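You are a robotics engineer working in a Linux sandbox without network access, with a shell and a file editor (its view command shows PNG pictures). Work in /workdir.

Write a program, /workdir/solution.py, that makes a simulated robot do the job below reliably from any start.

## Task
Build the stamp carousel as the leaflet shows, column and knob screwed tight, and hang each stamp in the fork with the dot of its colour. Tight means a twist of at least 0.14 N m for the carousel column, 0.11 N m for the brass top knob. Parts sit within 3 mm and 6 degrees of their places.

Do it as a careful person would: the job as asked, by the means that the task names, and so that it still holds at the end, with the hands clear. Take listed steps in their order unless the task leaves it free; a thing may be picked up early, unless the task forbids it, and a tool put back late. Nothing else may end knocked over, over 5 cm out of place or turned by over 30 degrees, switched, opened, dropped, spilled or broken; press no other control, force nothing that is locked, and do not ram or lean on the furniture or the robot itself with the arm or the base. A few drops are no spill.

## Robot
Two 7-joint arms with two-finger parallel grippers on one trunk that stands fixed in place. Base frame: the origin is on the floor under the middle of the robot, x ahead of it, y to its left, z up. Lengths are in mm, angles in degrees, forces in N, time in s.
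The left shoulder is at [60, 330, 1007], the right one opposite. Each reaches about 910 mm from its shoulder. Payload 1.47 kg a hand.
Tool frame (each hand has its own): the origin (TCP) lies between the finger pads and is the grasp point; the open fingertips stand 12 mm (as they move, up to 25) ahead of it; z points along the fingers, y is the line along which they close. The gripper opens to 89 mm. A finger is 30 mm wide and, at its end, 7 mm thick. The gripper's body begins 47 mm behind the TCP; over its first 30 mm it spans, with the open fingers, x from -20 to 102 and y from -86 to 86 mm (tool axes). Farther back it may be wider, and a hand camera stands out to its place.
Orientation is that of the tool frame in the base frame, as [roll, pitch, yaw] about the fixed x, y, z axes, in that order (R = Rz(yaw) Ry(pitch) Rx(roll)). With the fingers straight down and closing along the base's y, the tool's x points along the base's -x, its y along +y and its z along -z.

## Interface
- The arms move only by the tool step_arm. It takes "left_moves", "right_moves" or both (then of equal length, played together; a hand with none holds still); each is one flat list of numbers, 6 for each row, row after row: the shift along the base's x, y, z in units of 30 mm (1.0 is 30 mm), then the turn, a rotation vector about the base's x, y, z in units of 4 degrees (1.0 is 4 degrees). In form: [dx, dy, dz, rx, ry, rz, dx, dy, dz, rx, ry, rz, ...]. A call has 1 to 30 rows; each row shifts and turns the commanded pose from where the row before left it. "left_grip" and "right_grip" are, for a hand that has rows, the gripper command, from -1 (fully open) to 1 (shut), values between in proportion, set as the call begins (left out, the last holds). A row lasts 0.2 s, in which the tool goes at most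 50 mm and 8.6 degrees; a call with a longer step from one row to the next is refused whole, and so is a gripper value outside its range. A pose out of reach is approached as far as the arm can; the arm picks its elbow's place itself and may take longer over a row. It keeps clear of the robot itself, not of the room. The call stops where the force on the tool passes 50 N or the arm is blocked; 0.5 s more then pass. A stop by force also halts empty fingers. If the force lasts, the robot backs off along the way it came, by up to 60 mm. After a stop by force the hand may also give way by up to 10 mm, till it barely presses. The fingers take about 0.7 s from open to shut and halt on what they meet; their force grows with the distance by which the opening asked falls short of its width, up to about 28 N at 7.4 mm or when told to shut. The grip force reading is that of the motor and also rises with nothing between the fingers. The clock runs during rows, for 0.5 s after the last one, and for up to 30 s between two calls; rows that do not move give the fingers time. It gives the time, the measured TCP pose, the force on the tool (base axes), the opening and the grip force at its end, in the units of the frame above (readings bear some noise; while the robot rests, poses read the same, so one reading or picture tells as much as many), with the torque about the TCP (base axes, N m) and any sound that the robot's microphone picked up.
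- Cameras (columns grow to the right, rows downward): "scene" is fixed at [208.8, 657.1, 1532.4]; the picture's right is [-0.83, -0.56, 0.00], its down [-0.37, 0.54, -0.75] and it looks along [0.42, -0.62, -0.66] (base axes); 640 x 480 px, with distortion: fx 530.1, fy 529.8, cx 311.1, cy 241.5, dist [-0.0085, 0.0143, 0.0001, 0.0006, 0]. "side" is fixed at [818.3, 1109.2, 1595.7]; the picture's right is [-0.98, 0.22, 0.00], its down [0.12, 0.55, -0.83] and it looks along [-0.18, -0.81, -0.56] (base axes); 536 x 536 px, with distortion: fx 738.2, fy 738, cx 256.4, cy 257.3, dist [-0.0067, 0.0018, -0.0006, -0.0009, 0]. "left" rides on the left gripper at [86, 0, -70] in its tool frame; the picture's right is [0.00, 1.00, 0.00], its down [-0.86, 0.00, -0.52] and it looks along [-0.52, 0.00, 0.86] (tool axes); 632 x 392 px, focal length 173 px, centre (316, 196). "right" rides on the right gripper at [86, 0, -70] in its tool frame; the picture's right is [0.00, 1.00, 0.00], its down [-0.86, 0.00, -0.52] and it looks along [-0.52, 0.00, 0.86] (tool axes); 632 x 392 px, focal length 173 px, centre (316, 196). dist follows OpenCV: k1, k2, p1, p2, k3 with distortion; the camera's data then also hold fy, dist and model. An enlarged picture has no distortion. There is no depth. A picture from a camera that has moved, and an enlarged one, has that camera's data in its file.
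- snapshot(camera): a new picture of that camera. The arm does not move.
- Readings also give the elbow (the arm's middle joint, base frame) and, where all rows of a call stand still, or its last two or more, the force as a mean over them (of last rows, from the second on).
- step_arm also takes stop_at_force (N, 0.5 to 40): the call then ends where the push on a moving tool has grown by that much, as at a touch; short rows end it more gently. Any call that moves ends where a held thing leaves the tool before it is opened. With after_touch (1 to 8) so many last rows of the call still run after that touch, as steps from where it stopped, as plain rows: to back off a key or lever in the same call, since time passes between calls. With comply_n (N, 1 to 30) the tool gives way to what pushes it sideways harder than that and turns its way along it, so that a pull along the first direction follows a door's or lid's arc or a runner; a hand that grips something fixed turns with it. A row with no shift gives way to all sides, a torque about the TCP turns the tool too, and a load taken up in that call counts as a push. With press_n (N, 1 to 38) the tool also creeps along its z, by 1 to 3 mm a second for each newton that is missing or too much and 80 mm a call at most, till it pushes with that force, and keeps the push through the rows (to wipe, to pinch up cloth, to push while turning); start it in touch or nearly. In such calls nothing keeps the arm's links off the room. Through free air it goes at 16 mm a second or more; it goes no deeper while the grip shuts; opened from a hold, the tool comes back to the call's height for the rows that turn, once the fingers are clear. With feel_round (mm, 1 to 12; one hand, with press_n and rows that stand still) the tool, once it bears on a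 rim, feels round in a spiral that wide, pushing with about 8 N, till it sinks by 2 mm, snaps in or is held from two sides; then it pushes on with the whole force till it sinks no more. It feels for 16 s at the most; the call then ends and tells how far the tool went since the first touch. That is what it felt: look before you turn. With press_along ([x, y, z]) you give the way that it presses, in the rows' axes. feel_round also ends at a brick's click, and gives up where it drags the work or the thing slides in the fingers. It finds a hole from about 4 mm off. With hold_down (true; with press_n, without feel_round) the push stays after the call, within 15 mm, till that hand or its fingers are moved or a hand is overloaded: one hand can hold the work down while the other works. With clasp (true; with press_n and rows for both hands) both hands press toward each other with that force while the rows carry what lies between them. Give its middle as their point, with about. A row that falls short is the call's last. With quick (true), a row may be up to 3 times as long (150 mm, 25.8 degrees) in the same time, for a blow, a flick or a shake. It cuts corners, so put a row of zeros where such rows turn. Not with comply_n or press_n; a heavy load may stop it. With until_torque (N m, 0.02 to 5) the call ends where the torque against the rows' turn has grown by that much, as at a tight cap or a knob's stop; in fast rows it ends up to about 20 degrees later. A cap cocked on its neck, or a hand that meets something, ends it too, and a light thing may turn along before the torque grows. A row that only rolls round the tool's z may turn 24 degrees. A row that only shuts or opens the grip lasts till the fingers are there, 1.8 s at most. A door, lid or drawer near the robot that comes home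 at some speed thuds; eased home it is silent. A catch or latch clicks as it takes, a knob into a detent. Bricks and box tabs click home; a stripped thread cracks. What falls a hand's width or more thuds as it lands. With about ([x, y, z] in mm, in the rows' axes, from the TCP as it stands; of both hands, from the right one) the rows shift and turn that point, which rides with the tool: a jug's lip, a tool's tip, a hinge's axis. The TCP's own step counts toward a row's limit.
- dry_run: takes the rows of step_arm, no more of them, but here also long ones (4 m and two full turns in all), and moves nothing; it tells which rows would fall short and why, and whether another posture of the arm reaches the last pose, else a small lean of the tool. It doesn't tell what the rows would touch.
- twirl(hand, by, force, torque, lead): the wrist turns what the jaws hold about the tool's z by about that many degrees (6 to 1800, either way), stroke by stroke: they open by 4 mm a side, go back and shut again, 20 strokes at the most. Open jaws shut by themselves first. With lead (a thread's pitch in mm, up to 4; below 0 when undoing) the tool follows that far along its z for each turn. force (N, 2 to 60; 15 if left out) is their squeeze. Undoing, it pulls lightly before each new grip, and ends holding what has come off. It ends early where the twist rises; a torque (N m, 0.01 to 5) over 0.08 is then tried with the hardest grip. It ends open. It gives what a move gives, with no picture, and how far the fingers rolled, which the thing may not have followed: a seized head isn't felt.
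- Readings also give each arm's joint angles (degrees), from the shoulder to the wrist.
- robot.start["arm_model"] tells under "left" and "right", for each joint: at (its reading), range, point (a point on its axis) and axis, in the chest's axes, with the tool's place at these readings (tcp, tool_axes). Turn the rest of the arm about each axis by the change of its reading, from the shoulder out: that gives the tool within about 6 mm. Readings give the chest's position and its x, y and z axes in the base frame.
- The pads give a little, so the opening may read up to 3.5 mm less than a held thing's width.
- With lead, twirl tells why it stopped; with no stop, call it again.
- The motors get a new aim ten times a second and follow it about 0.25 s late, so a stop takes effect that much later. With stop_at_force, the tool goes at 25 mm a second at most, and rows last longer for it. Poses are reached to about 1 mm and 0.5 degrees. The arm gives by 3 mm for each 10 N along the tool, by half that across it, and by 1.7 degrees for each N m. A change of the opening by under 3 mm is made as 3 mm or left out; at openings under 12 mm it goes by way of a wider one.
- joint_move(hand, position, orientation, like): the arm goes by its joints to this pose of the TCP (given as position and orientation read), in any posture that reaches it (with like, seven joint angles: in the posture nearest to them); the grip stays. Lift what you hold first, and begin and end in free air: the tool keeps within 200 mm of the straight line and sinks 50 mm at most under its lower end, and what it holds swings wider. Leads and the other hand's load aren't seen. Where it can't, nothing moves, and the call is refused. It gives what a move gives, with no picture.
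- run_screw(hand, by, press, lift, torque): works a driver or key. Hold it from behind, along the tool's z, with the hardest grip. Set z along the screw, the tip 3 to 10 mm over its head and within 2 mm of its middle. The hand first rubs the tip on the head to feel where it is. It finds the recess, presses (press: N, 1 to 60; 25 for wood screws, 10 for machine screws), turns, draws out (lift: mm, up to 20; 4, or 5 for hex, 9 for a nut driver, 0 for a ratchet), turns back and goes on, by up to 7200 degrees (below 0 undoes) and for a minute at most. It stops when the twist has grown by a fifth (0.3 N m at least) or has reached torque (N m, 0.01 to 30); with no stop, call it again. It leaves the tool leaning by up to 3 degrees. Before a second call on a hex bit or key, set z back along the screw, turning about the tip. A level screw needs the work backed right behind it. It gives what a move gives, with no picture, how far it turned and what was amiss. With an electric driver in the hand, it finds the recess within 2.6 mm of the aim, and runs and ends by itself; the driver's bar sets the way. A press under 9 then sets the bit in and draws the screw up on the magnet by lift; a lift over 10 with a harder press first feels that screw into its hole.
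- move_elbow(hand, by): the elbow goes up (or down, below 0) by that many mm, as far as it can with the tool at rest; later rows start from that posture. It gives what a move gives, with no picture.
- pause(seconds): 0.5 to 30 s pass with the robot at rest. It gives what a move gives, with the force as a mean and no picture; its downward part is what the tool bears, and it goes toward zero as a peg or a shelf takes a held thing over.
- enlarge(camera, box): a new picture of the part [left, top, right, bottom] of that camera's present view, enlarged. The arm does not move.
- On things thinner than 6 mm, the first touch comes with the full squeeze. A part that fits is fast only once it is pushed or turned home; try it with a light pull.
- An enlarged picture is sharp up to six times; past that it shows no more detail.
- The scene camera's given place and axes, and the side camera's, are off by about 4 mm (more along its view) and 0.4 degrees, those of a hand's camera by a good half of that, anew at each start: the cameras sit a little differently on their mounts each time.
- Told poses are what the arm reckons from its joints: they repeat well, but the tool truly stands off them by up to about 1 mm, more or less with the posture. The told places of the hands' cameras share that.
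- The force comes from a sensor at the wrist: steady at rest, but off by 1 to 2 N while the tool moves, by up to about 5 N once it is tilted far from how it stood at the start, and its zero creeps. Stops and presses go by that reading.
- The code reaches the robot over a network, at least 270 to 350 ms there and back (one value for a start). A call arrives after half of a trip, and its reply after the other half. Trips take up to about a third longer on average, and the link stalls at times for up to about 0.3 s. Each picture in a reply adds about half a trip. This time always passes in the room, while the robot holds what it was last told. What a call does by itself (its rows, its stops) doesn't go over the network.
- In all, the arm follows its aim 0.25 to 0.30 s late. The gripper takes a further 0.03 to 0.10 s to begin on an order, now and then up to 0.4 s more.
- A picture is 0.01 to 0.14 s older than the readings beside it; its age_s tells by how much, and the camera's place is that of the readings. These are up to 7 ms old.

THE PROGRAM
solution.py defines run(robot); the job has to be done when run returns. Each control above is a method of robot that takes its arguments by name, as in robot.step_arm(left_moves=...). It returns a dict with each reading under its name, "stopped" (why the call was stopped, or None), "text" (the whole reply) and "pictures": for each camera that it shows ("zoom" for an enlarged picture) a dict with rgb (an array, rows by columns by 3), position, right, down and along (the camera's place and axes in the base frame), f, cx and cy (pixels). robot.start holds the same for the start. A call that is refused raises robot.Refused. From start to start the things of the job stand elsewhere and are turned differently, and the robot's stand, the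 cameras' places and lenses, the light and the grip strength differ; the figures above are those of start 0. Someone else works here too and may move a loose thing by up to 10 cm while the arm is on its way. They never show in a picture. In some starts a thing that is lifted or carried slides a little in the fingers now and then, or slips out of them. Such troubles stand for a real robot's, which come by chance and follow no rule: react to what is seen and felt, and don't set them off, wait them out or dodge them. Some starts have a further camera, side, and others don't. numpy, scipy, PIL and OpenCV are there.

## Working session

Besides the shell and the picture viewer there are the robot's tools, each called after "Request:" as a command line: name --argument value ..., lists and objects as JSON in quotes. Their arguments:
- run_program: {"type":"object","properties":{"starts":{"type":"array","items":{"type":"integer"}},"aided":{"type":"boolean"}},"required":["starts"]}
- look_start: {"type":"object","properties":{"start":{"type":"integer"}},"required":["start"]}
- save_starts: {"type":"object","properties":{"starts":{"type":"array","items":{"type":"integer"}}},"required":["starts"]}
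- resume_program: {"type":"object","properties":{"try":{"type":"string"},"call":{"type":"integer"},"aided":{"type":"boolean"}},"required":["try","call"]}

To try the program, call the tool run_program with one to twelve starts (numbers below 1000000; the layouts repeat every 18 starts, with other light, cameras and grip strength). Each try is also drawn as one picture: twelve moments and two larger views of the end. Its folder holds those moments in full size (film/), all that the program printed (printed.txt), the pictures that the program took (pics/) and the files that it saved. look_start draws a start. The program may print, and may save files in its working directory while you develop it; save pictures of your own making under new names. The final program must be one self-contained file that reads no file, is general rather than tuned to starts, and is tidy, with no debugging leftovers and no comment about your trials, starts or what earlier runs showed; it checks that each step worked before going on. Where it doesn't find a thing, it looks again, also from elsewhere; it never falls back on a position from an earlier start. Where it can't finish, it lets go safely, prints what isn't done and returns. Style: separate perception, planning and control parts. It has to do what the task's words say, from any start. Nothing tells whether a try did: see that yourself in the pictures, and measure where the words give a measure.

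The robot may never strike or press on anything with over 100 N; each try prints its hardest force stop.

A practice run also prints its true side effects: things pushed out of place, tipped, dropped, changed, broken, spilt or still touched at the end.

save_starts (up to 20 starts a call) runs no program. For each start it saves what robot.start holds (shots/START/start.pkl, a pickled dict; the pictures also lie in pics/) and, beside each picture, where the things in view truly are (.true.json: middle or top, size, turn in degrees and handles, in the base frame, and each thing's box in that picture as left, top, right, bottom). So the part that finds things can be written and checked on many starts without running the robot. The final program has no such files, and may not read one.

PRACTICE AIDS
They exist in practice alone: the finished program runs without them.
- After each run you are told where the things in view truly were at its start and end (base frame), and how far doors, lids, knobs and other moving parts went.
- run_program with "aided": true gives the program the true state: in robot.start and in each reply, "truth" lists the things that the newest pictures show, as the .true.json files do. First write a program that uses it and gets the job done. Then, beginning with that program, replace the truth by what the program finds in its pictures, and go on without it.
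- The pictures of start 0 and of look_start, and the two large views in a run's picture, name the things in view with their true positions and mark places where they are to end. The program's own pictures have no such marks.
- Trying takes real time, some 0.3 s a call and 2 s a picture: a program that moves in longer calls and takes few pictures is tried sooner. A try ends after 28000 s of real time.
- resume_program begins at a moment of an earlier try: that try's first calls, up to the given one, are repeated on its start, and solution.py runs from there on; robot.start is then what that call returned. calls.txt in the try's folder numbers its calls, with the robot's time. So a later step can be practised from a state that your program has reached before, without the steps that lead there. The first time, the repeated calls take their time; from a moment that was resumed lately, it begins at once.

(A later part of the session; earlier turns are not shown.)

```bash
cd /workdir; cat src/p5_job.py | tail -n +331
```

```text
        goal = holding_pose(part, target, arm.load[1])
        arm.move(np.r_[goal[:2], max(arm.q[2], goal[2] + 10), goal[3:]])
        if not arm.feel(raised(goal, 5), 3.0, 3.0) and not arm.feel(raised(goal, -25), 2.5):
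            raise Trouble("the table was not felt under the " + part.name)
        is_as_planned = abs(arm.q[2] - goal[2]) < 5 and lean_of(target) < 30
        self.release()
        part.pose = frame(part.spot, yaw_of(part.pose) * (len(part.yaws) > 1))
        part.is_lost = not is_as_planned

    def doubt(self, shape=None):
        """Random costs, so that a plan that has failed is not made again."""
        return self.chance.uniform(0, 3 * self.failures, shape)

    def plan_carry(self, part, turn_costs, keep_off):
        if part.is_fallen:
            return plan_righting(self.scene, part, self.doubt)
        if part.heights[0] > 3:
            keep_off = self.scene.foot
        bias = self.doubt((len(SHOULDERS), len(LEANS), len(SPINS)))
        bias += np.array([self.arms[hand] is not self.arm for hand in SHOULDERS])[:, None, None]
        return plan_transfer(self.scene, part, turn_costs, bias, keep_off)

    def fetch(self, part, turn_costs=None, keep_off=None):
        """Get the part into a hand that can mount it, by way of the table if need be; returns the pose
        that it is to have. With keep_off, it is only put down again, away from that thing."""
        scene, checked, measured_by = self.scene, set(), None
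        for _ in range(9):
            for lost in (scene.foot, part):
                if lost.pose is None or lost.is_lost:
                    self.find(lost)
            if part in scene.stamps and not keep_off:
                self.read_label(part)
            try:
                plan = self.plan_carry(part, turn_costs, keep_off)
            except Crowded:
                if keep_off or not self.make_room(part):
                    raise
                continue
            if plan.is_final and measured_by != plan.hand:
                turn, measured_by = inverse(scene.seat(part)) @ plan.target, self.use(plan.hand).hand
                self.measure_carousel(holding_pose(part, plan.target, plan.grasp))
                plan.target = scene.seat(part) @ turn
            if self.pick(part, plan, checked):
                if plan.is_final:
                    return plan.target
                self.set_down(plan.target)
                if keep_off and np.linalg.norm(part.spot - keep_off.spot) > 120 + part.radius:
                    return None
            else:
                self.failures += 0.5
        raise Trouble("the %s could not be taken" % part.name)

    def make_room(self, part):
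        """Move away the nearest loose thing that may be in the hand's way. Returns whether there was one."""
        scene = self.scene
        near = [other for other in scene.placed(without=[part, scene.leaflet, scene.foot])
                if not other.mounted and np.linalg.norm(other.spot - part.spot) < 110 + other.radius]
        if near:
            self.fetch(min(near, key=lambda other: np.linalg.norm(other.spot - part.spot)), keep_off=part)
        return bool(near)

    def retake(self, part):
        """Take a part that sits askew or too high on the carousel, and lift it a little."""
        hand, grasp = plan_retake(self.scene, part, self.doubt)
        arm = self.use(hand)
        arm.open(opening_for(part))
        self.travel(within_reach(hand, [raised(holding_pose(part, part.pose, grasp), hover_for(part))])[0])
        self.grip(part, grasp, part.width)
        arm.feel(raised(arm.q, 5), 6.0, 2.5)

    # ---- the leaflet's steps ----

    def poke(self, aim, start, depth):
        """From a height over the aim, lower the held part to a lesser one. Returns where the hand got."""
        arm = self.arm
        arm.play(arm.line(np.r_[arm.q[:2], aim[2] + start, arm.q[3:]], 4.0)[1:])
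        arm.play([raised(aim, start)])
        arm.feel(raised(aim, depth), 3.0, 1.0 if start - depth < 10 else 1.4)
        return arm.tool[:3, 3]

    def thread_on(self, part, seat, rest):
        """Put the held part on its peg, where it comes to rest so high over its seat. Where it catches
        on a rim, it is lifted and tried at the likeliest other spot."""
        arm, rims = self.arm, RIMS[part.name]
        top, last = rims[0][0], rims[-1][0]
        self.travel(within_reach(arm.hand, [raised(holding_pose(part, seat, arm.load[1]), top + 24)])[0])
        self.measure_load()
        goal, free_force = holding_pose(part, seat, arm.load[1]), arm.reading("force")
        # A touch well off the middle tells how high the peg's top really is.
        beside = shifted(goal, (rims[0][1] + 2.5) * heading(goal[3] + 90))
        felt = self.poke(beside, top + 10, top - 6)[2] - top
        if abs(felt - goal[2]) > 4.5:
            raise Trouble("the %s's peg was not felt where it should be" % part.name)
        goal[2], search = felt, PegSearch([gap for _, gap in rims])
        for _ in range(20):
            offset = self.poke(shifted(goal, search.best_offset()), top + 2.5, last - 3.5) - goal[:3]
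            if offset[2] < last - 1.5:
                arm.sink(goal[2] + rest, free_force)
                if arm.q[2] - goal[2] < rest + min(5.0, (last - rest) / 2):
                    return
            if offset[2] > top + 1:
                goal[2] += offset[2] - top
            search.note_catch(offset, int(np.argmin([abs(offset[2] - height) for height, _ in rims])))
        raise Trouble("the %s would not go on" % part.name)

    def mount(self, part, rest, turn_costs=0 * SPINS):
        """Put a part on the carousel and let go; the peg's place as it was felt is taken over."""
        scene = self.scene
        was_let_go_over_seat = part.is_lost and part.pose is not None and np.linalg.norm(part.spot - scene.foot.spot) < 15
        height = self.feel_top(part) if was_let_go_over_seat else None
        if height is None:
            seat = self.fetch(part, turn_costs)
        else:
            seat = scene.seat(part) @ frame(yaw=yaw_of(part.pose))
            part.pose, part.is_lost = frame(height * UP) @ seat, False
            self.retake(part)
        self.thread_on(part, seat, rest)
        held = self.arm.tool @ self.arm.load[1]
        self.note(scene.foot, frame(on_table(held[:3, 3])), [])
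        part.pose, part.mounted = scene.seat(part) @ frame(rest * UP, yaw_of(held)), True
        self.arm.open(opening_for(part))

    def fasten(self, part):
        """Put on the column or the knob, screw it tight, and see that it has gone right down."""
        scene = self.scene
        lead, rest, tight = THREADS[part.name]
        if not part.mounted:
            self.mount(part, rest)
        hand, q = plan_upright(scene, part, self.arm.hand if self.arm else None)
        arm = self.use(hand)
        arm.open(opening_for(part))
        if np.linalg.norm(arm.q[:3] - q[:3]) > 12:
            self.travel(raised(q, hover_for(part)))
        arm.move(np.r_[q[:3], arm.q[3], 0])
        for _ in range(int(rest / lead / 2) + 3):
            if arm.twirl(by=720, force=25, torque=tight + 0.06, lead=lead)["stopped"]:
                break
        part.pose = scene.seat(part)
        twist = self.tighten(part, tight + 0.06)
        arm.open(opening_for(part))
        arm.rise(hover_for(part) - 10)
        if twist < tight + 0.015:
            raise Trouble("the %s took a twist of only %.2f N m" % (part.name, twist))
        height = self.feel_top(part)
        if height is None or height > 2.7:
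            raise Trouble("the %s is not felt to be right down" % part.name)

    def tighten(self, part, aim):
        """Turn on with the hardest grip until the wrist feels the twist aimed at. Returns the most felt."""
        arm = self.arm
        arm.open(part.width + 10)
        q = plan_upright(self.scene, part, arm.hand)[1] + (0, 0, 0, 20, 0)
        arm.follow(np.array([arm.q, q]))
        slack, most = arm.twist(), 0.0
        arm.set_fingers(0)
        if abs(arm.opening - part.width) > 3.5:
            part.mounted, part.is_lost = False, True
            return 0.0
        for _ in range(16):
            arm.play([arm.q - (0, 0, 0, 2.5, 0)])
            most = max(most, abs(arm.twist() - slack))
            if most >= aim:
                break
        return most

    def put_wheel(self):
        """Move away what the wheel would overhang or crowd, and put it on the column."""
        scene = self.scene
        scene.loading_side = plan_loading_side(scene)
        for part in [scene.knob, *scene.stamps]:
            if part.pose is not None and np.linalg.norm(part.spot - scene.foot.spot) < 132:
                self.fetch(part, keep_off=scene.foot)
        if not scene.wheel.mounted:
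            self.mount(scene.wheel, 0.0, np.abs((SPINS - scene.loading_side + 30) % 60 - 30) / 6)
        self.arm.rise(hover_for(scene.wheel) - 10)

    def over_seat(self, stamp, height, outward):
        """The hand's pose with the held stamp so high over its seat, and so far out along its fork."""
        seat = self.scene.seat(stamp)
        return shifted(holding_pose(stamp, seat, self.arm.load[1]), height * UP - outward * seat[:3, 1])

    def slide_in(self, stamp):
        """Carry the stamp to the mouth of its fork, and along the fork to near its end."""
        self.fetch(stamp, np.where(SPINS == 0, 0, np.inf))
        arm = self.arm
        self.travel(self.over_seat(stamp, ENTRY_LIFT, ENTRY_RING - FORK_RING))
        self.measure_load()
        arm.move(self.over_seat(stamp, ENTRY_LIFT, ENTRY_RING - FORK_RING))
        if arm.feel(self.over_seat(stamp, ENTRY_LIFT, FORK_SPARE), 2.5, 2.5):
            raise Trouble("the %s met something on its way into the fork" % stamp.name)

    def turn_wheel(self, stamp, waiting):
        """With the held stamp as a crank, turn the wheel so that a waiting one's fork faces the loading side."""
        arm, scene, start = self.arm, self.scene, self.arm.q
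        turn = plan_wheel_turn(scene, arm.hand, start, stamp, waiting) if waiting else 0.0
        if turn:
            self.shaken = set(scene.stamps)
            arm.play(swung(scene, start, turn)[1:], stop_at_force=4.0)
            self.note(scene.wheel, scene.wheel.pose @ frame(yaw=arm.q[3] - start[3]), [])

    def put_home(self, stamp):
        """Feel for the end of the fork, lower the stamp until the wheel bears its head, and let go."""
        arm, outward = self.arm, -FORK_SPARE
        arm.follow(np.array([arm.q, unwound(arm.hand, self.over_seat(stamp, 6, FORK_SPARE))]), 4.0)
        if arm.feel(self.over_seat(stamp, 6, outward), 1.7, 0.6):
            outward = (self.over_seat(stamp, 6, 0) - arm.q)[:3] @ self.scene.seat(stamp)[:3, 1] + FORK_PLAY
            arm.play([self.over_seat(stamp, 6, outward)])
        if not arm.feel(self.over_seat(stamp, -6, outward), 2.0):
            raise Trouble("the wheel was not felt under the %s's head" % stamp.name)
        self.release()
        stamp.mounted = True

    def bring_round(self, stamp):
        """If no hand reaches the stamp's fork, turn the wheel by a stamp that hangs in reach."""
        scene = self.scene
        for _ in range(3):
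            cranks = [other for other in scene.stamps if other.mounted and other is not stamp]
            if not cranks or is_fork_in_reach(scene, stamp):
                return
            crank = min(cranks, key=scene.off_loading_side)
            self.retake(crank)
            self.turn_wheel(crank, [stamp])
            self.put_home(crank)
            self.review(crank)

    def hang(self, stamp):
        """Hang a stamp in its fork, or put it right there."""
        if stamp.mounted or stamp.is_lost:
            self.review(stamp)
        if stamp not in self.unhung:
            return
        self.bring_round(stamp)
        if stamp.mounted and self.scene.misturn(stamp) >= FORK_TURN:
            self.retake(stamp)
            self.put_back()
            stamp.label = 0.0
        if stamp.mounted:
            self.retake(stamp)
        else:
            self.slide_in(stamp)
            self.turn_wheel(stamp, [other for other in self.unhung if other is not stamp])
        self.put_home(stamp)
        self.review(stamp)
        if stamp in self.unhung:
            raise Trouble("the %s does not hang right" % stamp.name)

    # ---- the whole ----

    def leave_wheel(self):
        """Draw a held stamp out of its fork, or from under the wheel."""
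        arm = self.arm
        offset = (arm.tool @ arm.load[1])[:3, 3] - self.scene.wheel.place
        radius = np.hypot(*offset[:2])
        if radius < ENTRY_RING - 3 and offset[2] < 0:
            arm.feel(raised(arm.q, np.clip(PLATE - STAMP_HANG + ENTRY_LIFT - offset[2], 0.1, 12)), 4.0, 3.0)
            arm.feel(shifted(arm.q, offset * (1, 1, 0) * (ENTRY_RING / radius - 1)), 4.0, 3.0)

    def put_back(self):
        """Get the hand into free air, and put back on the table whatever it holds."""
        arm = self.arm
        if arm.load and arm.load[0] in self.scene.stamps and self.scene.wheel.mounted:
            self.leave_wheel()
        if arm.q[2] < 1100:
            arm.feel(within_reach(arm.hand, [raised(arm.q, 45)])[0], 6.0, 4.0)
        if arm.load:
            if arm.load[0] is self.scene.column and arm.opening < 15:
                self.measure_load(find_dangling, 70)
            if self.failures > 2:
                self.use(arm.hand)
            self.set_down(plan_rest(self.scene, arm.hand, arm.q, arm.opening, arm.load))

    def attempt(self, step, tries=5):
        """Do a step, trying again after troubles. Returns whether it was done."""
        for self.failures in range(tries):
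            try:
                if self.is_troubled and self.arm:
                    self.put_back()
                self.is_troubled = False
                step()
                return True
            except Trouble as trouble:
                self.is_troubled = True
                print("Trouble:", trouble)
        return False

    def build(self):
        """Follow the leaflet. Returns what is left undone."""
        scene = self.scene
        steps = [("find the foot", self.get_ready), ("find the parts", self.take_stock),
                 ("screw the column on", partial(self.fasten, scene.column)), ("put the wheel on", self.put_wheel),
                 ("screw the knob on", partial(self.fasten, scene.knob))]
        while steps and self.attempt(steps[0][1], tries=7):
            steps.pop(0)
        rounds = dict.fromkeys(scene.stamps, 0)
        while not steps and any(rounds[stamp] < 4 for stamp in self.unhung):
            stamp = min(self.unhung, key=lambda stamp: (rounds[stamp], scene.off_loading_side(stamp)))
            rounds[stamp] += 1
            self.attempt(partial(self.hang, stamp), tries=3)
        return [name for name, _ in steps] + ["hang the " + stamp.name for stamp in self.unhung]

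    def let_go(self):
        """The last resort: lower the load where it is until something bears it, and open the fingers."""
        arm = self.arm
        arm.feel(np.r_[arm.q[:2], TABLE + FINGERTIP, arm.q[3:]], 3.0, 3.0)
        self.release()

    def leave(self):
        """Put down what is held and take the hands away."""
        if not self.attempt(self.park) and self.arm.load:
            self.is_troubled = False
            self.attempt(self.let_go, tries=1)
            self.attempt(self.park)


def run(robot):
    job = Job(robot)
    undone = job.build()
    job.leave()
    print("Not done: " + ", ".join(undone) if undone else "The carousel is built.")
```

```bash
cd /workdir; cat src/p2_perception.py
```

```text
# ======================================================================================
# Perception: the parts' outlines are matched with the hand cameras' pictures
# ======================================================================================

# Log(red / green), log(blue / green) and log brightness, each as a difference from the table's.
PAINTS = {"red": (1.59, 0.03, -1.0), "yellow": (0.2, -1.96, -0.6), "green": (-1.03, -0.84, -1.0),
          "blue": (-0.42, 1.18, -0.8), "purple": (0.52, 1.16, -0.65), "black": (-0.05, 0.1, -1.2),
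          "brass": (0.32, -1.02, -0.7)}


def ramp(value, zero, one):
    return np.clip((value - zero) / (one - zero), 0, 1)


def best_of(options):
    """The (score, thing) pair with the highest score."""
    return max(options, key=lambda option: option[0])


def sample(image, pixels):
    """The image's values at these (column, row) positions."""
    flat = pixels.reshape(-1, 2).astype(np.float32)
    count = len(flat)
    grid = np.concatenate([flat, np.zeros((1024 - count % 1024, 2), np.float32)]).reshape(-1, 1024, 2)
    values = cv2.remap(image, grid, None, cv2.INTER_LINEAR, borderMode=cv2.BORDER_REPLICATE)
    return values.reshape(-1, *image.shape[2:])[:count].reshape(pixels.shape[:-1] + image.shape[2:])


class Camera:
    """What is learnt about a hand camera: its error on the mount, and the table's colour in it."""

    def __init__(self):
        self.error = np.eye(4)
        self.table_tint = np.zeros(3, np.float32)


class View:
    """The geometry of what a hand camera sees from one pose."""

    def __init__(self, camera, tool, opening, load=None):
        self.camera, self.tool, self.opening, self.load = camera, tool, int(round(opening)), load
        self.size, self.focal, self.centre = PICTURE, FOCAL, np.array(PICTURE) / 2

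    @property
    def eye(self):
        return self.tool @ CAMERA_MOUNT @ self.camera.error

    def project(self, points):
        local = carry(inverse(self.eye), points)
        return local[..., :2] / np.maximum(local[..., 2:], 1.0) * self.focal + self.centre - 0.5

    def scale(self, points):
        """Pixels for each mm at these points."""
        return self.focal / np.maximum(carry(inverse(self.eye), points)[..., 2], 20.0)

    def cover(self, scene, subject):
        """For each pixel, the height below which the subject may be hidden by something else."""
        shapes = [(np.inf, carry(self.tool, solid.corners)) for solid in finger_solids(self.opening)]
        if self.load and self.load[0] is not subject:
            part, grasp = self.load
            shapes += [(np.inf, carry(self.tool @ grasp, solid.corners)) for solid in part.solids]
        reach = np.inf          # things that stand farther off than this are behind the subject
        if subject.pose is not None and not subject.is_lost:
            reach = np.linalg.norm(carry(subject.pose, subject.corners)[:, :2] - self.eye[:2, 3], axis=1).max() + 12
        for part in scene.placed(without=[subject]):
            corners = [carry(part.pose, solid.corners) for solid in part.slices]
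            shapes += [(points[:, 2].max(), points) for points in corners if part.radius > 50
                       or np.linalg.norm(points[:, :2] - self.eye[:2, 3], axis=1).min() < reach]
        heights = np.zeros(self.size[::-1], np.float32)
        for top, points in sorted(shapes, key=lambda shape: shape[0]):
            points = points[carry(inverse(self.eye), points)[:, 2] > 10]
            if len(points) > 2:
                hull = cv2.convexHull(self.project(points).round().astype(np.int32))
                cv2.fillConvexPoly(heights, hull, float(min(top, 5000.0)))
        rim = 2 * int(1 + self.focal / FOCAL) + 1
        heights = cv2.dilate(heights, np.ones((rim, rim), np.uint8))
        heights[:3], heights[-3:], heights[:, :3], heights[:, -3:] = (5000.0,) * 4
        return heights

    def shows(self, cover, points):
        return sample(cover, self.project(points)) < points[..., 2] + 2.0


class Picture(View):
    """A view with its image."""

    def __init__(self, camera, data, opening, load=None):
        left, _, right = np.linalg.svd(np.array([data["right"], data["down"], data["along"]], float).T)
        eye = np.eye(4)
        eye[:3, :3], eye[:3, 3] = left @ right, data["position"]
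        super().__init__(camera, eye @ inverse(CAMERA_MOUNT), opening, load)
        self.size, self.focal = data["rgb"].shape[1::-1], data["f"]
        self.centre = np.array([data["cx"], data["cy"]], float)
        self.image = cv2.GaussianBlur(data["rgb"].astype(np.float32), (0, 0), 0.9)
        logs = np.log(self.image + 6)
        self.tints = np.dstack([logs[..., 0] - logs[..., 1], logs[..., 2] - logs[..., 1], logs.mean(2)])
        self.likenesses, self.fields = {}, {}

    def edges(self, blur):
        """For each pixel: the doubled direction across its edge, from 0 long (grain) to 1 (a clear edge)."""
        if blur not in self.fields:
            logs = cv2.GaussianBlur(np.log(self.image + 6), (0, 0), 0.7 * blur - 0.6)
            dx, dy = blur * cv2.Sobel(logs, -1, 1, 0), blur * cv2.Sobel(logs, -1, 0, 1)
            xx, yy, xy = [cv2.GaussianBlur((a * b).sum(2), (0, 0), blur) for a, b in ((dx, dx), (dy, dy), (dx, dy))]
            field = np.dstack([xx - yy, 2 * xy])
            size = np.linalg.norm(field, axis=2) + 1e-9
            grain = np.sqrt(np.median(xx + yy)) + 0.005
            self.fields[blur] = (field * (ramp(np.sqrt(size) / grain, 0.7, 3.0) / size)[..., None]).astype(np.float32)
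        return self.fields[blur]

    def likeness(self, paint):
        """How well each pixel agrees with a paint, from 0 to 1."""
        if paint not in self.likenesses:
            red, blue, light = np.moveaxis(self.tints - self.camera.table_tint, 2, 0)
            chroma = np.hypot(red, blue)
            if paint == "black":
                like = ramp(light, -0.45, -0.85) * ramp(chroma, 0.5, 0.3)
            elif paint == "grey":
                like = ramp(blue, 0.03, 0.08) * ramp(chroma, 0.4, 0.25) * ramp(light, -0.9, -0.6)
            elif paint == "steel":
                like = ramp(chroma, 0.35, 0.2) * ramp(light, -1.3, -0.9)
            elif paint == "any":
                like = np.ones_like(red)
            else:
                tint = PAINTS[paint]
                off = np.abs(wrap(np.degrees(np.arctan2(blue, red) - np.arctan2(tint[1], tint[0]))))
                spread = 6 if paint in ("yellow", "brass") else 12
                like = ramp(off, 2 * spread, spread) * ramp(chroma / np.hypot(*tint[:2]), 0.2, 0.45)
            self.likenesses[paint] = like.astype(np.float32)
        return self.likenesses[paint]


def learn_table_tint(pictures):
    """The table fills most of the middle of the work area, so the median there is its colour."""
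    tints = []
    for picture in pictures:
        pixels = picture.project(lattice(np.arange(520, 700, 6), np.arange(-300, 400, 6), TABLE))
        tints.append(sample(picture.tints, pixels[((pixels > 0) & (pixels < picture.size)).all(1)]))
    pictures[0].camera.table_tint = np.median(np.concatenate(tints), 0)


def outline(view, solids, pose, spacing):
    """Points of the part along its outline (own frame), and the outward normals in the picture."""
    eye = inverse(view.eye) @ pose
    corners = [solid.corners[carry(eye, solid.corners)[:, 2] > 20] for solid in solids]
    rings = []
    for points in corners:
        if len(points) > 2:
            pixels = view.project(carry(pose, points))
            order = cv2.convexHull(pixels.astype(np.float32), returnPoints=False).ravel()
            along = np.roll(pixels[order], -1, 0) - pixels[order]
            length = np.linalg.norm(along, axis=1) + 1e-9
            rings.append((points[order], pixels[order], np.c_[along[:, 1], -along[:, 0]] / length[:, None], length))
    found, normals = [np.zeros((0, 3))], [np.zeros((0, 2))]
    for points, _, normal, length in rings:
        length = length / view.scale(carry(pose, points)).mean()
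        walked = np.r_[0, np.cumsum(length)]
        stops = np.arange(spacing / 2, min(walked[-1], 4000), spacing)
        side = np.searchsorted(walked, stops) - 1
        share = ((stops - walked[side]) / length[side])[:, None]
        rim = points[side] * (1 - share) + np.roll(points, -1, 0)[side] * share
        pixels, free = view.project(carry(pose, rim)), np.ones(len(rim), bool)
        for other, their_pixels, their_normal, _ in rings:
            if other is not points and len(rim):
                free &= (pixels @ their_normal.T - (their_pixels * their_normal).sum(1)).max(1) > 1
        found.append(rim[free])
        normals.append(normal[side][free])
    return np.concatenate(found), np.concatenate(normals)


class Look:
    """Some pictures, prepared for finding and measuring one part in them."""

    def __init__(self, scene, part, pictures):
        self.scene, self.part, self.pictures = scene, part, pictures
        self.covers = [picture.cover(scene, part) for picture in pictures]

    def __iter__(self):
        return zip(self.pictures, self.covers)

    def share(self, total, seen, traced):
        """The mean merit of the points seen, less where only a sliver of those traced is in sight."""
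        return total / (np.maximum(seen, traced / max(len(self.pictures), 2)) + 10)

    def may_show_label(self, pose):
        """Whether the part is a stamp that lies on a long face of its block, perhaps with the label up."""
        return self.part in self.scene.stamps and abs(pose[2, 1]) > 0.7

    def match(self, pose, shifts, slack):
        """For the pose moved by each shift: the share of its outline near an edge of its paint."""
        part, paint = self.part, self.part.paint
        total, count, traced = np.zeros(len(shifts)), np.zeros(len(shifts)), 0
        for picture, cover in self:
            rim, normals = outline(picture, part.solids, pose, 3.0 + part.radius / 12)
            if not len(rim):
                continue
            points = carry(pose, rim) + shifts[:, None]
            pixels = picture.project(points)
            step = np.maximum(slack * picture.scale(carry(pose, rim)), 1.5)[:, None] * normals
            inner, outer = sample(picture.image, pixels - step), sample(picture.image, pixels + step)
            contrast = np.linalg.norm(inner - outer, axis=-1) / np.exp(picture.camera.table_tint[2])
            like = picture.likeness(paint)
            agreement = sample(like, pixels - step) * (1 - 0.8 * sample(like, pixels + step) * (paint != "steel"))
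            if self.may_show_label(pose):
                agreement = np.maximum(agreement, 0.7 * (rim[:, 2] < STAMP_BLOCK[2] + 0.1))
            edge = ramp(contrast, 0.04, 0.2) * agreement
            seen = sample(cover, pixels) < points[..., 2] + 2.0
            total, count, traced = total + (edge * seen).sum(1), count + seen.sum(1), traced + len(rim)
        return self.share(total, count, traced)

    def traces(self, picture, pose):
        """The lines by which the part is measured: points (own frame), normals, and the paint within."""
        part = self.part
        is_hung = part.mounted and part in self.scene.stamps
        groups = [(part.solids[-1:] if is_hung else part.marks, part.paint)]
        if carry(inverse(pose), picture.eye[:3, 3])[2] > part.height:
            groups += [([face], part.paint if part in self.scene.stamps else "any") for face in part.faces]
        if self.may_show_label(pose):
            length, depth, top = STAMP_BLOCK
            groups.append(([block((-length, length), (depth * np.sign(pose[2, 1]),), (3, top))], "any"))
        return [(*outline(picture, solids, pose, 1.5 + part.radius / 60), paint) for solids, paint in groups]

    def clarity(self, pose, shifts=np.zeros((1, 3))):
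        """For the pose moved by each shift: the share of its lines that lie right on sharp edges."""
        total, count, traced = np.zeros(len(shifts)), np.zeros(len(shifts)), 0
        for picture, cover in self:
            blur = int(np.clip(picture.scale(carry(pose, (0, 0, self.part.height / 2))) / 2.2 + 0.5, 1, 3))
            for rim, normals, paint in self.traces(picture, pose):
                if len(rim):
                    points = carry(pose, rim) + shifts[:, None]
                    pixels = picture.project(points)
                    doubled = np.c_[normals[:, 0] ** 2 - normals[:, 1] ** 2, 2 * normals[:, 0] * normals[:, 1]]
                    edge = ramp((sample(picture.edges(blur), pixels) * doubled).sum(-1), 0.3, 0.9)
                    edge *= 0.2 + 0.8 * sample(picture.likeness(paint), pixels - 2.5 * blur * normals)
                    seen = sample(cover, pixels) < points[..., 2] + 2.0
                    total, count, traced = total + (edge * seen).sum(1), count + seen.sum(1), traced + len(rim)
        return self.share(total, count, traced)

    def painted(self, points, paints):
        """For each paint and point: in what share of the pictures that show the point it has that paint."""
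        total, count = np.zeros((len(paints), *points.shape[:-1])), np.zeros(points.shape[:-1])
        for picture, cover in self:
            pixels = picture.project(points)
            seen = sample(cover, pixels) < points[..., 2] + 2.0
            total += [seen * sample(picture.likeness(paint), pixels) for paint in paints]
            count += seen
        return total / np.maximum(count, 1)

    def colouring(self, pose, shifts):
        """For the pose moved by each shift: how much of the part's paint, or the wheel's dots, is there."""
        if self.part is self.scene.wheel:
            ring = [DOT_RING * heading(angle) + PLATE * UP for angle in range(0, 360, 12)]
            return self.painted(carry(pose, ring) + shifts[:, None], COLOURS[:-1]).max(2).mean(0)
        return self.painted(carry(pose, self.part.cores) + shifts[:, None], [self.part.paint])[0].max(1)

    def search(self, stances, area, step):
        """Likely (score, pose) pairs, the best first, for the part in these stances anywhere in the area."""
        found, cell = [], 90.0
        offsets = np.arange(-cell / 2, cell / 2, step)
        shifts = lattice(offsets, offsets, 0.0)
        for x in np.arange(area[0], area[1], cell) + cell / 2:
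            for y in np.arange(area[2], area[3], cell) + cell / 2:
                within = shifts[(shifts[:, 0] + x <= area[1]) & (shifts[:, 1] + y <= area[3])]
                for stance in stances if len(within) else ():
                    pose = frame((x, y, 0)) @ stance
                    is_open = self.scene.off_leaflet(within[:, None] + carry(pose, self.part.spine)).min(1) > -4
                    scores = self.colouring(pose, within) * is_open
                    likely, scores = within[scores > 0.4], scores[scores > 0.4]
                    if len(likely):
                        if self.part is not self.scene.wheel:
                            scores = self.match(pose, likely, max(2.0, 0.75 * step))
< truncated 13 characters >           found.append((scores.max(), frame(likely[scores.argmax()]) @ pose))
        return sorted(found, key=lambda option: -option[0])

    def best_turn(self, pose, yaws, shifts, rate=None):
        """The best (score, pose) among these turns about the upright and these shifts."""
        middle, options = carry(pose, self.part.height / 2 * UP), []
        for yaw in yaws:
            turn = frame(middle, yaw) @ frame(-middle) @ pose
            scores = (rate or self.clarity)(turn, shifts)
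            options.append((scores.max(), frame(shifts[scores.argmax()]) @ turn))
        return best_of(options)

    def square_up(self, pose, span, slack=3.0):
        """A stamp's pose, spun so that the top of its block runs along the edges near it; and how sharp they are."""
        length, depth, top = STAMP_BLOCK
        halves = np.array([length, depth, length, depth])
        along, out = np.meshgrid(np.linspace(-0.92, 0.92, 25), np.arange(-slack, slack + 0.1, 0.25))
        rims = np.array([carry(frame(yaw=90 * k), np.dstack([along * halves[k], halves[k - 1] + out, top + 0 * out]))
                         for k in range(4)])
        poses = [pose @ frame(yaw=spin) for spin in np.arange(-span, span + 0.1, 0.5)]
        points, scores = np.array([carry(each, rims) for each in poses]), 0.0
        for picture, cover in self:
            tints, seen = sample(picture.tints, picture.project(points)), picture.shows(cover, points)
            jumps = (tints[:, :, 2:] - tints[:, :, :-2]) * (seen[:, :, 2:] & seen[:, :, :-2])[..., None]
            scores = scores + np.linalg.norm(jumps.mean(3), axis=-1).max(2) @ halves
        return scores.max(), poses[scores.argmax()]

    def fit(self, pose, doubt, basis=None, reach=2.0):
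        """Pull the lines onto the edges. Doubt: how far each of the six motions of the basis may go."""
        basis = frame(pose[:3, 3]) if basis is None else basis
        free, motion = np.flatnonzero(doubt), np.zeros(6)

        def moved(by):
            return basis @ nudge(by) @ inverse(basis) @ pose

        def across(picture, rim, normals, by):
            return (picture.project(carry(moved(by), rim)) * normals).sum(1)

        for span in np.geomspace(reach, 0.8, 6):
            slopes, misses, weights = [np.zeros((0, len(free)))], [[]], [[]]
            for picture, cover in self:
                for rim, normals, paint in self.traces(picture, moved(motion)):
                    seen = picture.shows(cover, carry(moved(motion), rim))
                    if seen.sum() < 5:
                        continue
                    rim, normals = rim[seen], normals[seen]
                    points = carry(moved(motion), rim)
                    scale = picture.scale(points)
                    miss, weight = nearest_edges(picture, paint, picture.project(points), normals, span * scale)
                    now = across(picture, rim, normals, motion)
                    slope = [across(picture, rim, normals, motion + 0.01 * np.eye(6)[k]) - now for k in free]
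                    slopes.append(np.array(slope).T / 0.01 / scale[:, None])
                    misses.append(miss / scale)
                    weights.append(weight)
            slope, miss, weight = np.concatenate(slopes), np.concatenate(misses), np.concatenate(weights)
            change, prior = np.zeros(len(free)), 1 / np.array(doubt, float)[free] ** 2
            for _ in range(6):
                trust = weight / (1 + ((miss - slope @ change) / (span / 4)) ** 2) / 0.5 ** 2
                change = np.linalg.solve(slope.T @ (slope * trust[:, None]) + np.diag(prior),
                                         slope.T @ (trust * miss) - prior * motion[free])
            motion[free] += change
        return moved(motion)


def nearest_edges(picture, paint, pixels, normals, spans):
    """Along each normal: how many pixels off the likeliest edge lies, and a weight for it."""
    spans = np.maximum(spans, 2.0)
    ticks = np.linspace(-1.5, 1.5, 37)
    line = pixels[:, None] + (spans[:, None] * ticks)[..., None] * normals[:, None]
    aside = 1.5 * np.c_[-normals[:, 1], normals[:, 0]][:, None]
    profile = sum(sample(picture.image, line + k * aside) for k in (-1, 0, 1)) / 3
    jump = np.linalg.norm(profile[:, 6:] - profile[:, :-6], axis=2) / np.exp(picture.camera.table_tint[2])
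    like = sample(picture.likeness(paint), line - 1.5 * normals[:, None])[:, :-6]
    ticks = ticks[3:-3]
    peaks = (jump[:, 1:-1] >= jump[:, :-2]) & (jump[:, 1:-1] >= jump[:, 2:])
    merit = (np.sqrt(jump) * (0.15 + like) * np.exp(-ticks ** 2))[:, 1:-1] * peaks
    best, rows = merit.argmax(1) + 1, np.arange(len(pixels))
    before, peak, after = jump[rows, best - 1], jump[rows, best], jump[rows, best + 1]
    between = np.clip(0.5 * (before - after) / np.minimum(before - 2 * peak + after, -1e-9), -1, 1)
    weight = ramp(peak, 0.01, 0.1) * (0.15 + 0.85 * like[rows, best]) * peaks.any(1)
    return (ticks[best] + between * (ticks[1] - ticks[0])) * spans, weight


def around(place, radius):
    return place[0] - radius, place[0] + radius, place[1] - radius, place[1] + radius


def lattice(xs, ys, zs):
    return np.stack(np.meshgrid(xs, ys, zs), -1).reshape(-1, 3)


def grid(radius, step):
    ticks = np.arange(-radius, radius + step / 2, step)
    return lattice(ticks, ticks, 0.0)


def find_leaflet(scene, pictures):
    look = Look(scene, scene.leaflet, pictures)
    stances = [frame((0, 0, TABLE + 4), yaw, LEAFLET_LEAN) for yaw in (-6, -3, 0, 3, 6)]
    found = look.search(stances, (600, 950, -400, 400), 10.0)
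    if not found or found[0][0] < 0.3:
        return None
    _, pose = look.best_turn(found[0][1], np.arange(-3, 3.1, 0.75), grid(12.5, 2.5), partial(look.match, slack=3.0))
    return look.fit(pose, (5, 5, 0, 0, 0, 2), reach=4.0)


def find_foot_roughly(scene, pictures):
    """The foot's pose in pictures of cameras that are not calibrated yet."""
    found = Look(scene, scene.foot, pictures).search([frame(TABLE * UP)], WORK_AREA, 6.0)
    return found[0][1] if found and found[0][0] > 0.3 else None


def calibrate_camera(scene, pictures):
    """Fit the camera's error and the foot's place to views of the foot. Returns whether they agree."""
    camera, looks = pictures[0].camera, [Look(scene, scene.foot, [picture]) for picture in pictures]
    guess = np.r_[np.zeros(6), scene.foot.place[:2]]

    def misses(guess, spots, depth_weight):
        eyes = [picture.tool @ CAMERA_MOUNT @ nudge(guess[:6]) for picture in pictures]
        miss = np.array([carry(inverse(eye), (*guess[6:], TABLE)) for eye in eyes]) - spots
        return miss - (1 - depth_weight) * unit(spots) * dot(miss, unit(spots))

    def strain(guess, *measured):
        return np.r_[misses(guess, *measured).ravel() / 0.2, guess[:6] / (3, 3, 4, 0.3, 0.3, 0.3)]

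    # How far off the foot is shows in its size, but only once its rim is followed all round.
    for radius, depth_weight in ((12, 0.0), (4, 0.0), (0, 0.3), (0, 0.3)):
        poses = [look.best_turn(frame((*guess[6:], TABLE)), (0,), grid(radius, 1.0))[1] for look in looks]
        poses = [look.fit(pose, (3, 3, 10 * depth_weight, 0, 0, 0)) for look, pose in zip(looks, poses)]
        clarity = min(look.clarity(pose)[0] for look, pose in zip(looks, poses))
        spots = np.array([carry(inverse(picture.eye), pose[:3, 3]) for picture, pose in zip(pictures, poses)])
        guess = least_squares(strain, guess, args=(spots, depth_weight), loss="soft_l1", f_scale=3).x
        camera.error = nudge(guess[:6])
    if clarity < 0.4 or np.linalg.norm(misses(guess, spots, depth_weight), axis=1).max() > 3:
        camera.error = np.eye(4)
        return False
    scene.foot.pose = frame((*guess[6:], TABLE))
    return True


def find_resting(scene, part, pictures, area, stance):
    """The (score, pose) of a part that rests on the table in this stance, turned any way."""
    look = Look(scene, part, pictures)
    if 30 < lean_of(stance) < 150:
        rough_yaws, fine_yaws = range(0, 360, 15), range(-12, 13, 3)
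    else:
        rough_yaws, fine_yaws = range(0, 180, 45) if part in scene.stamps else (0,), part.yaws
    step = 3.0 if part.radius < 50 and len(rough_yaws) < 10 else 4.5
    found = look.search([frame(TABLE * UP, yaw) @ stance for yaw in rough_yaws], area, step)
    if not found:
        return 0.0, None
    count, shifts = 2 if len(rough_yaws) < 10 else 8, grid(6, 1.0)
    if part is scene.column:
        count, shifts = 12, grid(24 if len(fine_yaws) == 1 else 10, 1.0)
    _, pose = best_of(look.best_turn(pose, fine_yaws, shifts) for _, pose in found[:count])
    pose = look.fit(pose, (3, 3, 0, 0, 0, 8 * (len(fine_yaws) > 1)))
    return look.clarity(pose)[0], pose


def find_near(scene, part, pictures, pose, radius, yaws=(0,)):
    """The (score, pose) of a part that may have shifted or turned a little on its level."""
    look = Look(scene, part, pictures)
    pose = look.fit(look.best_turn(pose, yaws, grid(radius, 1.0))[1], (3, 3, 0, 0, 0, 3 * (len(yaws) > 1)))
    return look.clarity(pose)[0], pose


def find_hanging(scene, stamp, picture, span):
    """The pose of a stamp in its fork, turned as its block and its label are seen to be, if they show clearly."""
    sharpness, pose = Look(scene, stamp, [picture]).square_up(stamp.pose, span, 4.0)
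    if sharpness < 10:
        return stamp.pose
    return pose @ frame(yaw=180 * (label_evidence(scene, stamp, [picture], pose) < -0.6))


def has_gone(scene, part, picture):
    """Whether the part's place is in plain view and shows nothing of it."""
    look, is_plain = Look(scene, part, [picture]), part is scene.column
    in_view = picture.shows(look.covers[0], carry(part.pose, part.skin)).mean() > 0.8
    if not in_view or picture.scale(part.place) < (0.6 if is_plain else 0.42):
        return False
    has_paint = not is_plain and look.colouring(part.pose, grid(3, 3)).max() > 0.3
    return not has_paint and look.clarity(part.pose, grid(4, 1)).max() < 0.3


def find_in_fingers(scene, picture):
    """The (score, grasp) of the held part. It mostly has only spun or sunk; more takes clear evidence."""
    part, grasp = picture.load
    look, before = Look(scene, part, [picture]), picture.tool @ grasp
    held = carry(inverse(grasp), (fingertip(picture.opening) - 9) * UP) * UP
    grip = carry(before, held)
    upright, pivot = frame(grip, yaw_of(picture.tool)), picture.tool @ frame(carry(grasp, held))
    can_spin = len(part.yaws) > 1 and lean_of(before) < 30

    def rate(pose, shifts):
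        change = carry(pose, part.corners[::5]) + shifts[:, None] - carry(before, part.corners[::5])
        change = np.linalg.norm(change, axis=2).max(1)
        return look.clarity(pose, shifts) - 0.05 * ramp(change, 1.5, 4) - 0.003 * change

    def shifts_of(xs, ys, zs):
        return lattice(xs, ys, zs) @ upright[:3, :3].T

    spins = range(-18, 19, 2) if can_spin else (0,)
    score, pose = look.best_turn(before, spins, shifts_of(0, (-0.5, 0, 0.5), np.arange(-22, 2, 0.5)), rate)
    swings = [pivot @ frame(pitch=swing) @ inverse(pivot) @ pose for swing in np.arange(-20, 21, 2)]
    shifts = shifts_of(np.arange(-6, 7), (-1, 0, 1), np.arange(-8, 9))
    swung_score, swung = best_of(look.best_turn(each, (0,), shifts, rate) for each in swings)
    if swung_score > max(1.4 * score, 0.4):
        pose = look.fit(swung, (0.7, 0.3, 0.7, 0.3, 1.0, 3.0 * can_spin), pivot)
        score = look.clarity(pose)[0]
    else:
        pose = look.fit(pose, (0, 0.5, 1.0, 0.5, 0.5, 2.0 * can_spin), upright)
        sunk, spun = (carry(pose, held) - grip) * UP, yaw_of(pose @ inverse(before)) * can_spin
        score, pose = look.clarity(pose)[0], frame(grip + sunk, spun) @ frame(-grip) @ before
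    if can_spin and part in scene.stamps:
        pose = look.square_up(pose, 25)[1]
    return score, inverse(picture.tool) @ pose


def find_dangling(scene, picture):
    """The (score, grasp) of a column that hangs by its pin, swung any way between the fingertips."""
    look, options = Look(scene, scene.column, [picture]), []
    for swing in range(-50, 51, 2):
        pivot = picture.tool @ frame(FINGERTIP * UP, pitch=swing)
        shifts = lattice(np.arange(-13, 14), 0, np.arange(16) + abs(swing) / 6) @ pivot[:3, :3].T
        score, pose = look.best_turn(pivot @ frame(COLUMN_SHOULDER * UP, roll=180), (0,), shifts)
        options.append((score - 0.0005 * abs(swing), inverse(picture.tool) @ pose))
    return best_of(options)


def label_evidence(scene, stamp, pictures, pose):
    """Above zero if the label is on the -y face of a stamp at this pose, below zero if on the other.

    A label shows by the lack of paint. A shaded one looks black, so on the black stamp its lettering counts."""
    evidence, xs = 0.0, np.linspace(-14, 14, 29)
    for picture, cover in Look(scene, stamp, pictures):
        for side in (-1, 1):
            face = carry(pose, [[(x, STAMP_BLOCK[1] * side, z) for z in (8, 10, 12)] for x in xs])
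            facing = side * pose[:3, 1] @ unit(picture.eye[:3, 3] - face.mean((0, 1)))
            weight = ramp(facing, 0.25, 0.5) * ramp(picture.shows(cover, face).mean(), 0.85, 1.0)
            labelled = ramp(sample(picture.likeness(stamp.paint), picture.project(face)).mean(), 0.4, 0.1)
            plain = 1 - labelled
            if stamp.paint == "black":
                tints = sample(picture.tints, picture.project(face)).reshape(len(xs), -1)
                ripple = (tints - np.polyval(np.polyfit(xs, tints, 1), xs[:, None])).std(0).reshape(3, 3)
                lettered = ramp(np.median(np.linalg.norm(ripple, axis=1)), 0.11, 0.18)
                sharp = ramp(picture.scale(pose[:3, 3]), 1.0, 1.6)
                labelled, plain = max(labelled, lettered * sharp), min(plain, 1 - lettered) * sharp
            evidence += side * weight * (plain - labelled)
    return float(evidence)


def read_dots(scene, pictures, pose):
    """The wheel's pose, turned by sixths so that its dots agree with those seen before; notes their colours."""
    misfits, paints = np.zeros((6, len(COLOURS))), np.array([PAINTS[colour] for colour in COLOURS])
    for picture, cover in Look(scene, scene.wheel, pictures):
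        for k in range(6):
            spot = carry(pose, DOT_RING * heading(60 * k) + grid(2, 2) + (0, 0, PLATE))
            if picture.shows(cover, spot).all():
                tint = np.median(sample(picture.tints, picture.project(spot)), 0) - picture.camera.table_tint
                misfit = np.linalg.norm((tint - paints) * (1, 1, 0.4), axis=1)
                misfits[k] += np.minimum(misfit, 1.5) * min(picture.scale(spot[0]), 2.0)
    sums = [scene.dot_misfits + np.roll(misfits, -k, 0) for k in range(6)]
    sixths = int(np.argmin([total[linear_sum_assignment(total)].sum() + 0.01 * k for k, total in enumerate(sums)]))
    scene.dot_misfits = sums[sixths]
    scene.forks = {COLOURS[colour]: 60.0 * k for k, colour in zip(*linear_sum_assignment(sums[sixths]))}
    return pose @ frame(yaw=60 * sixths)
```

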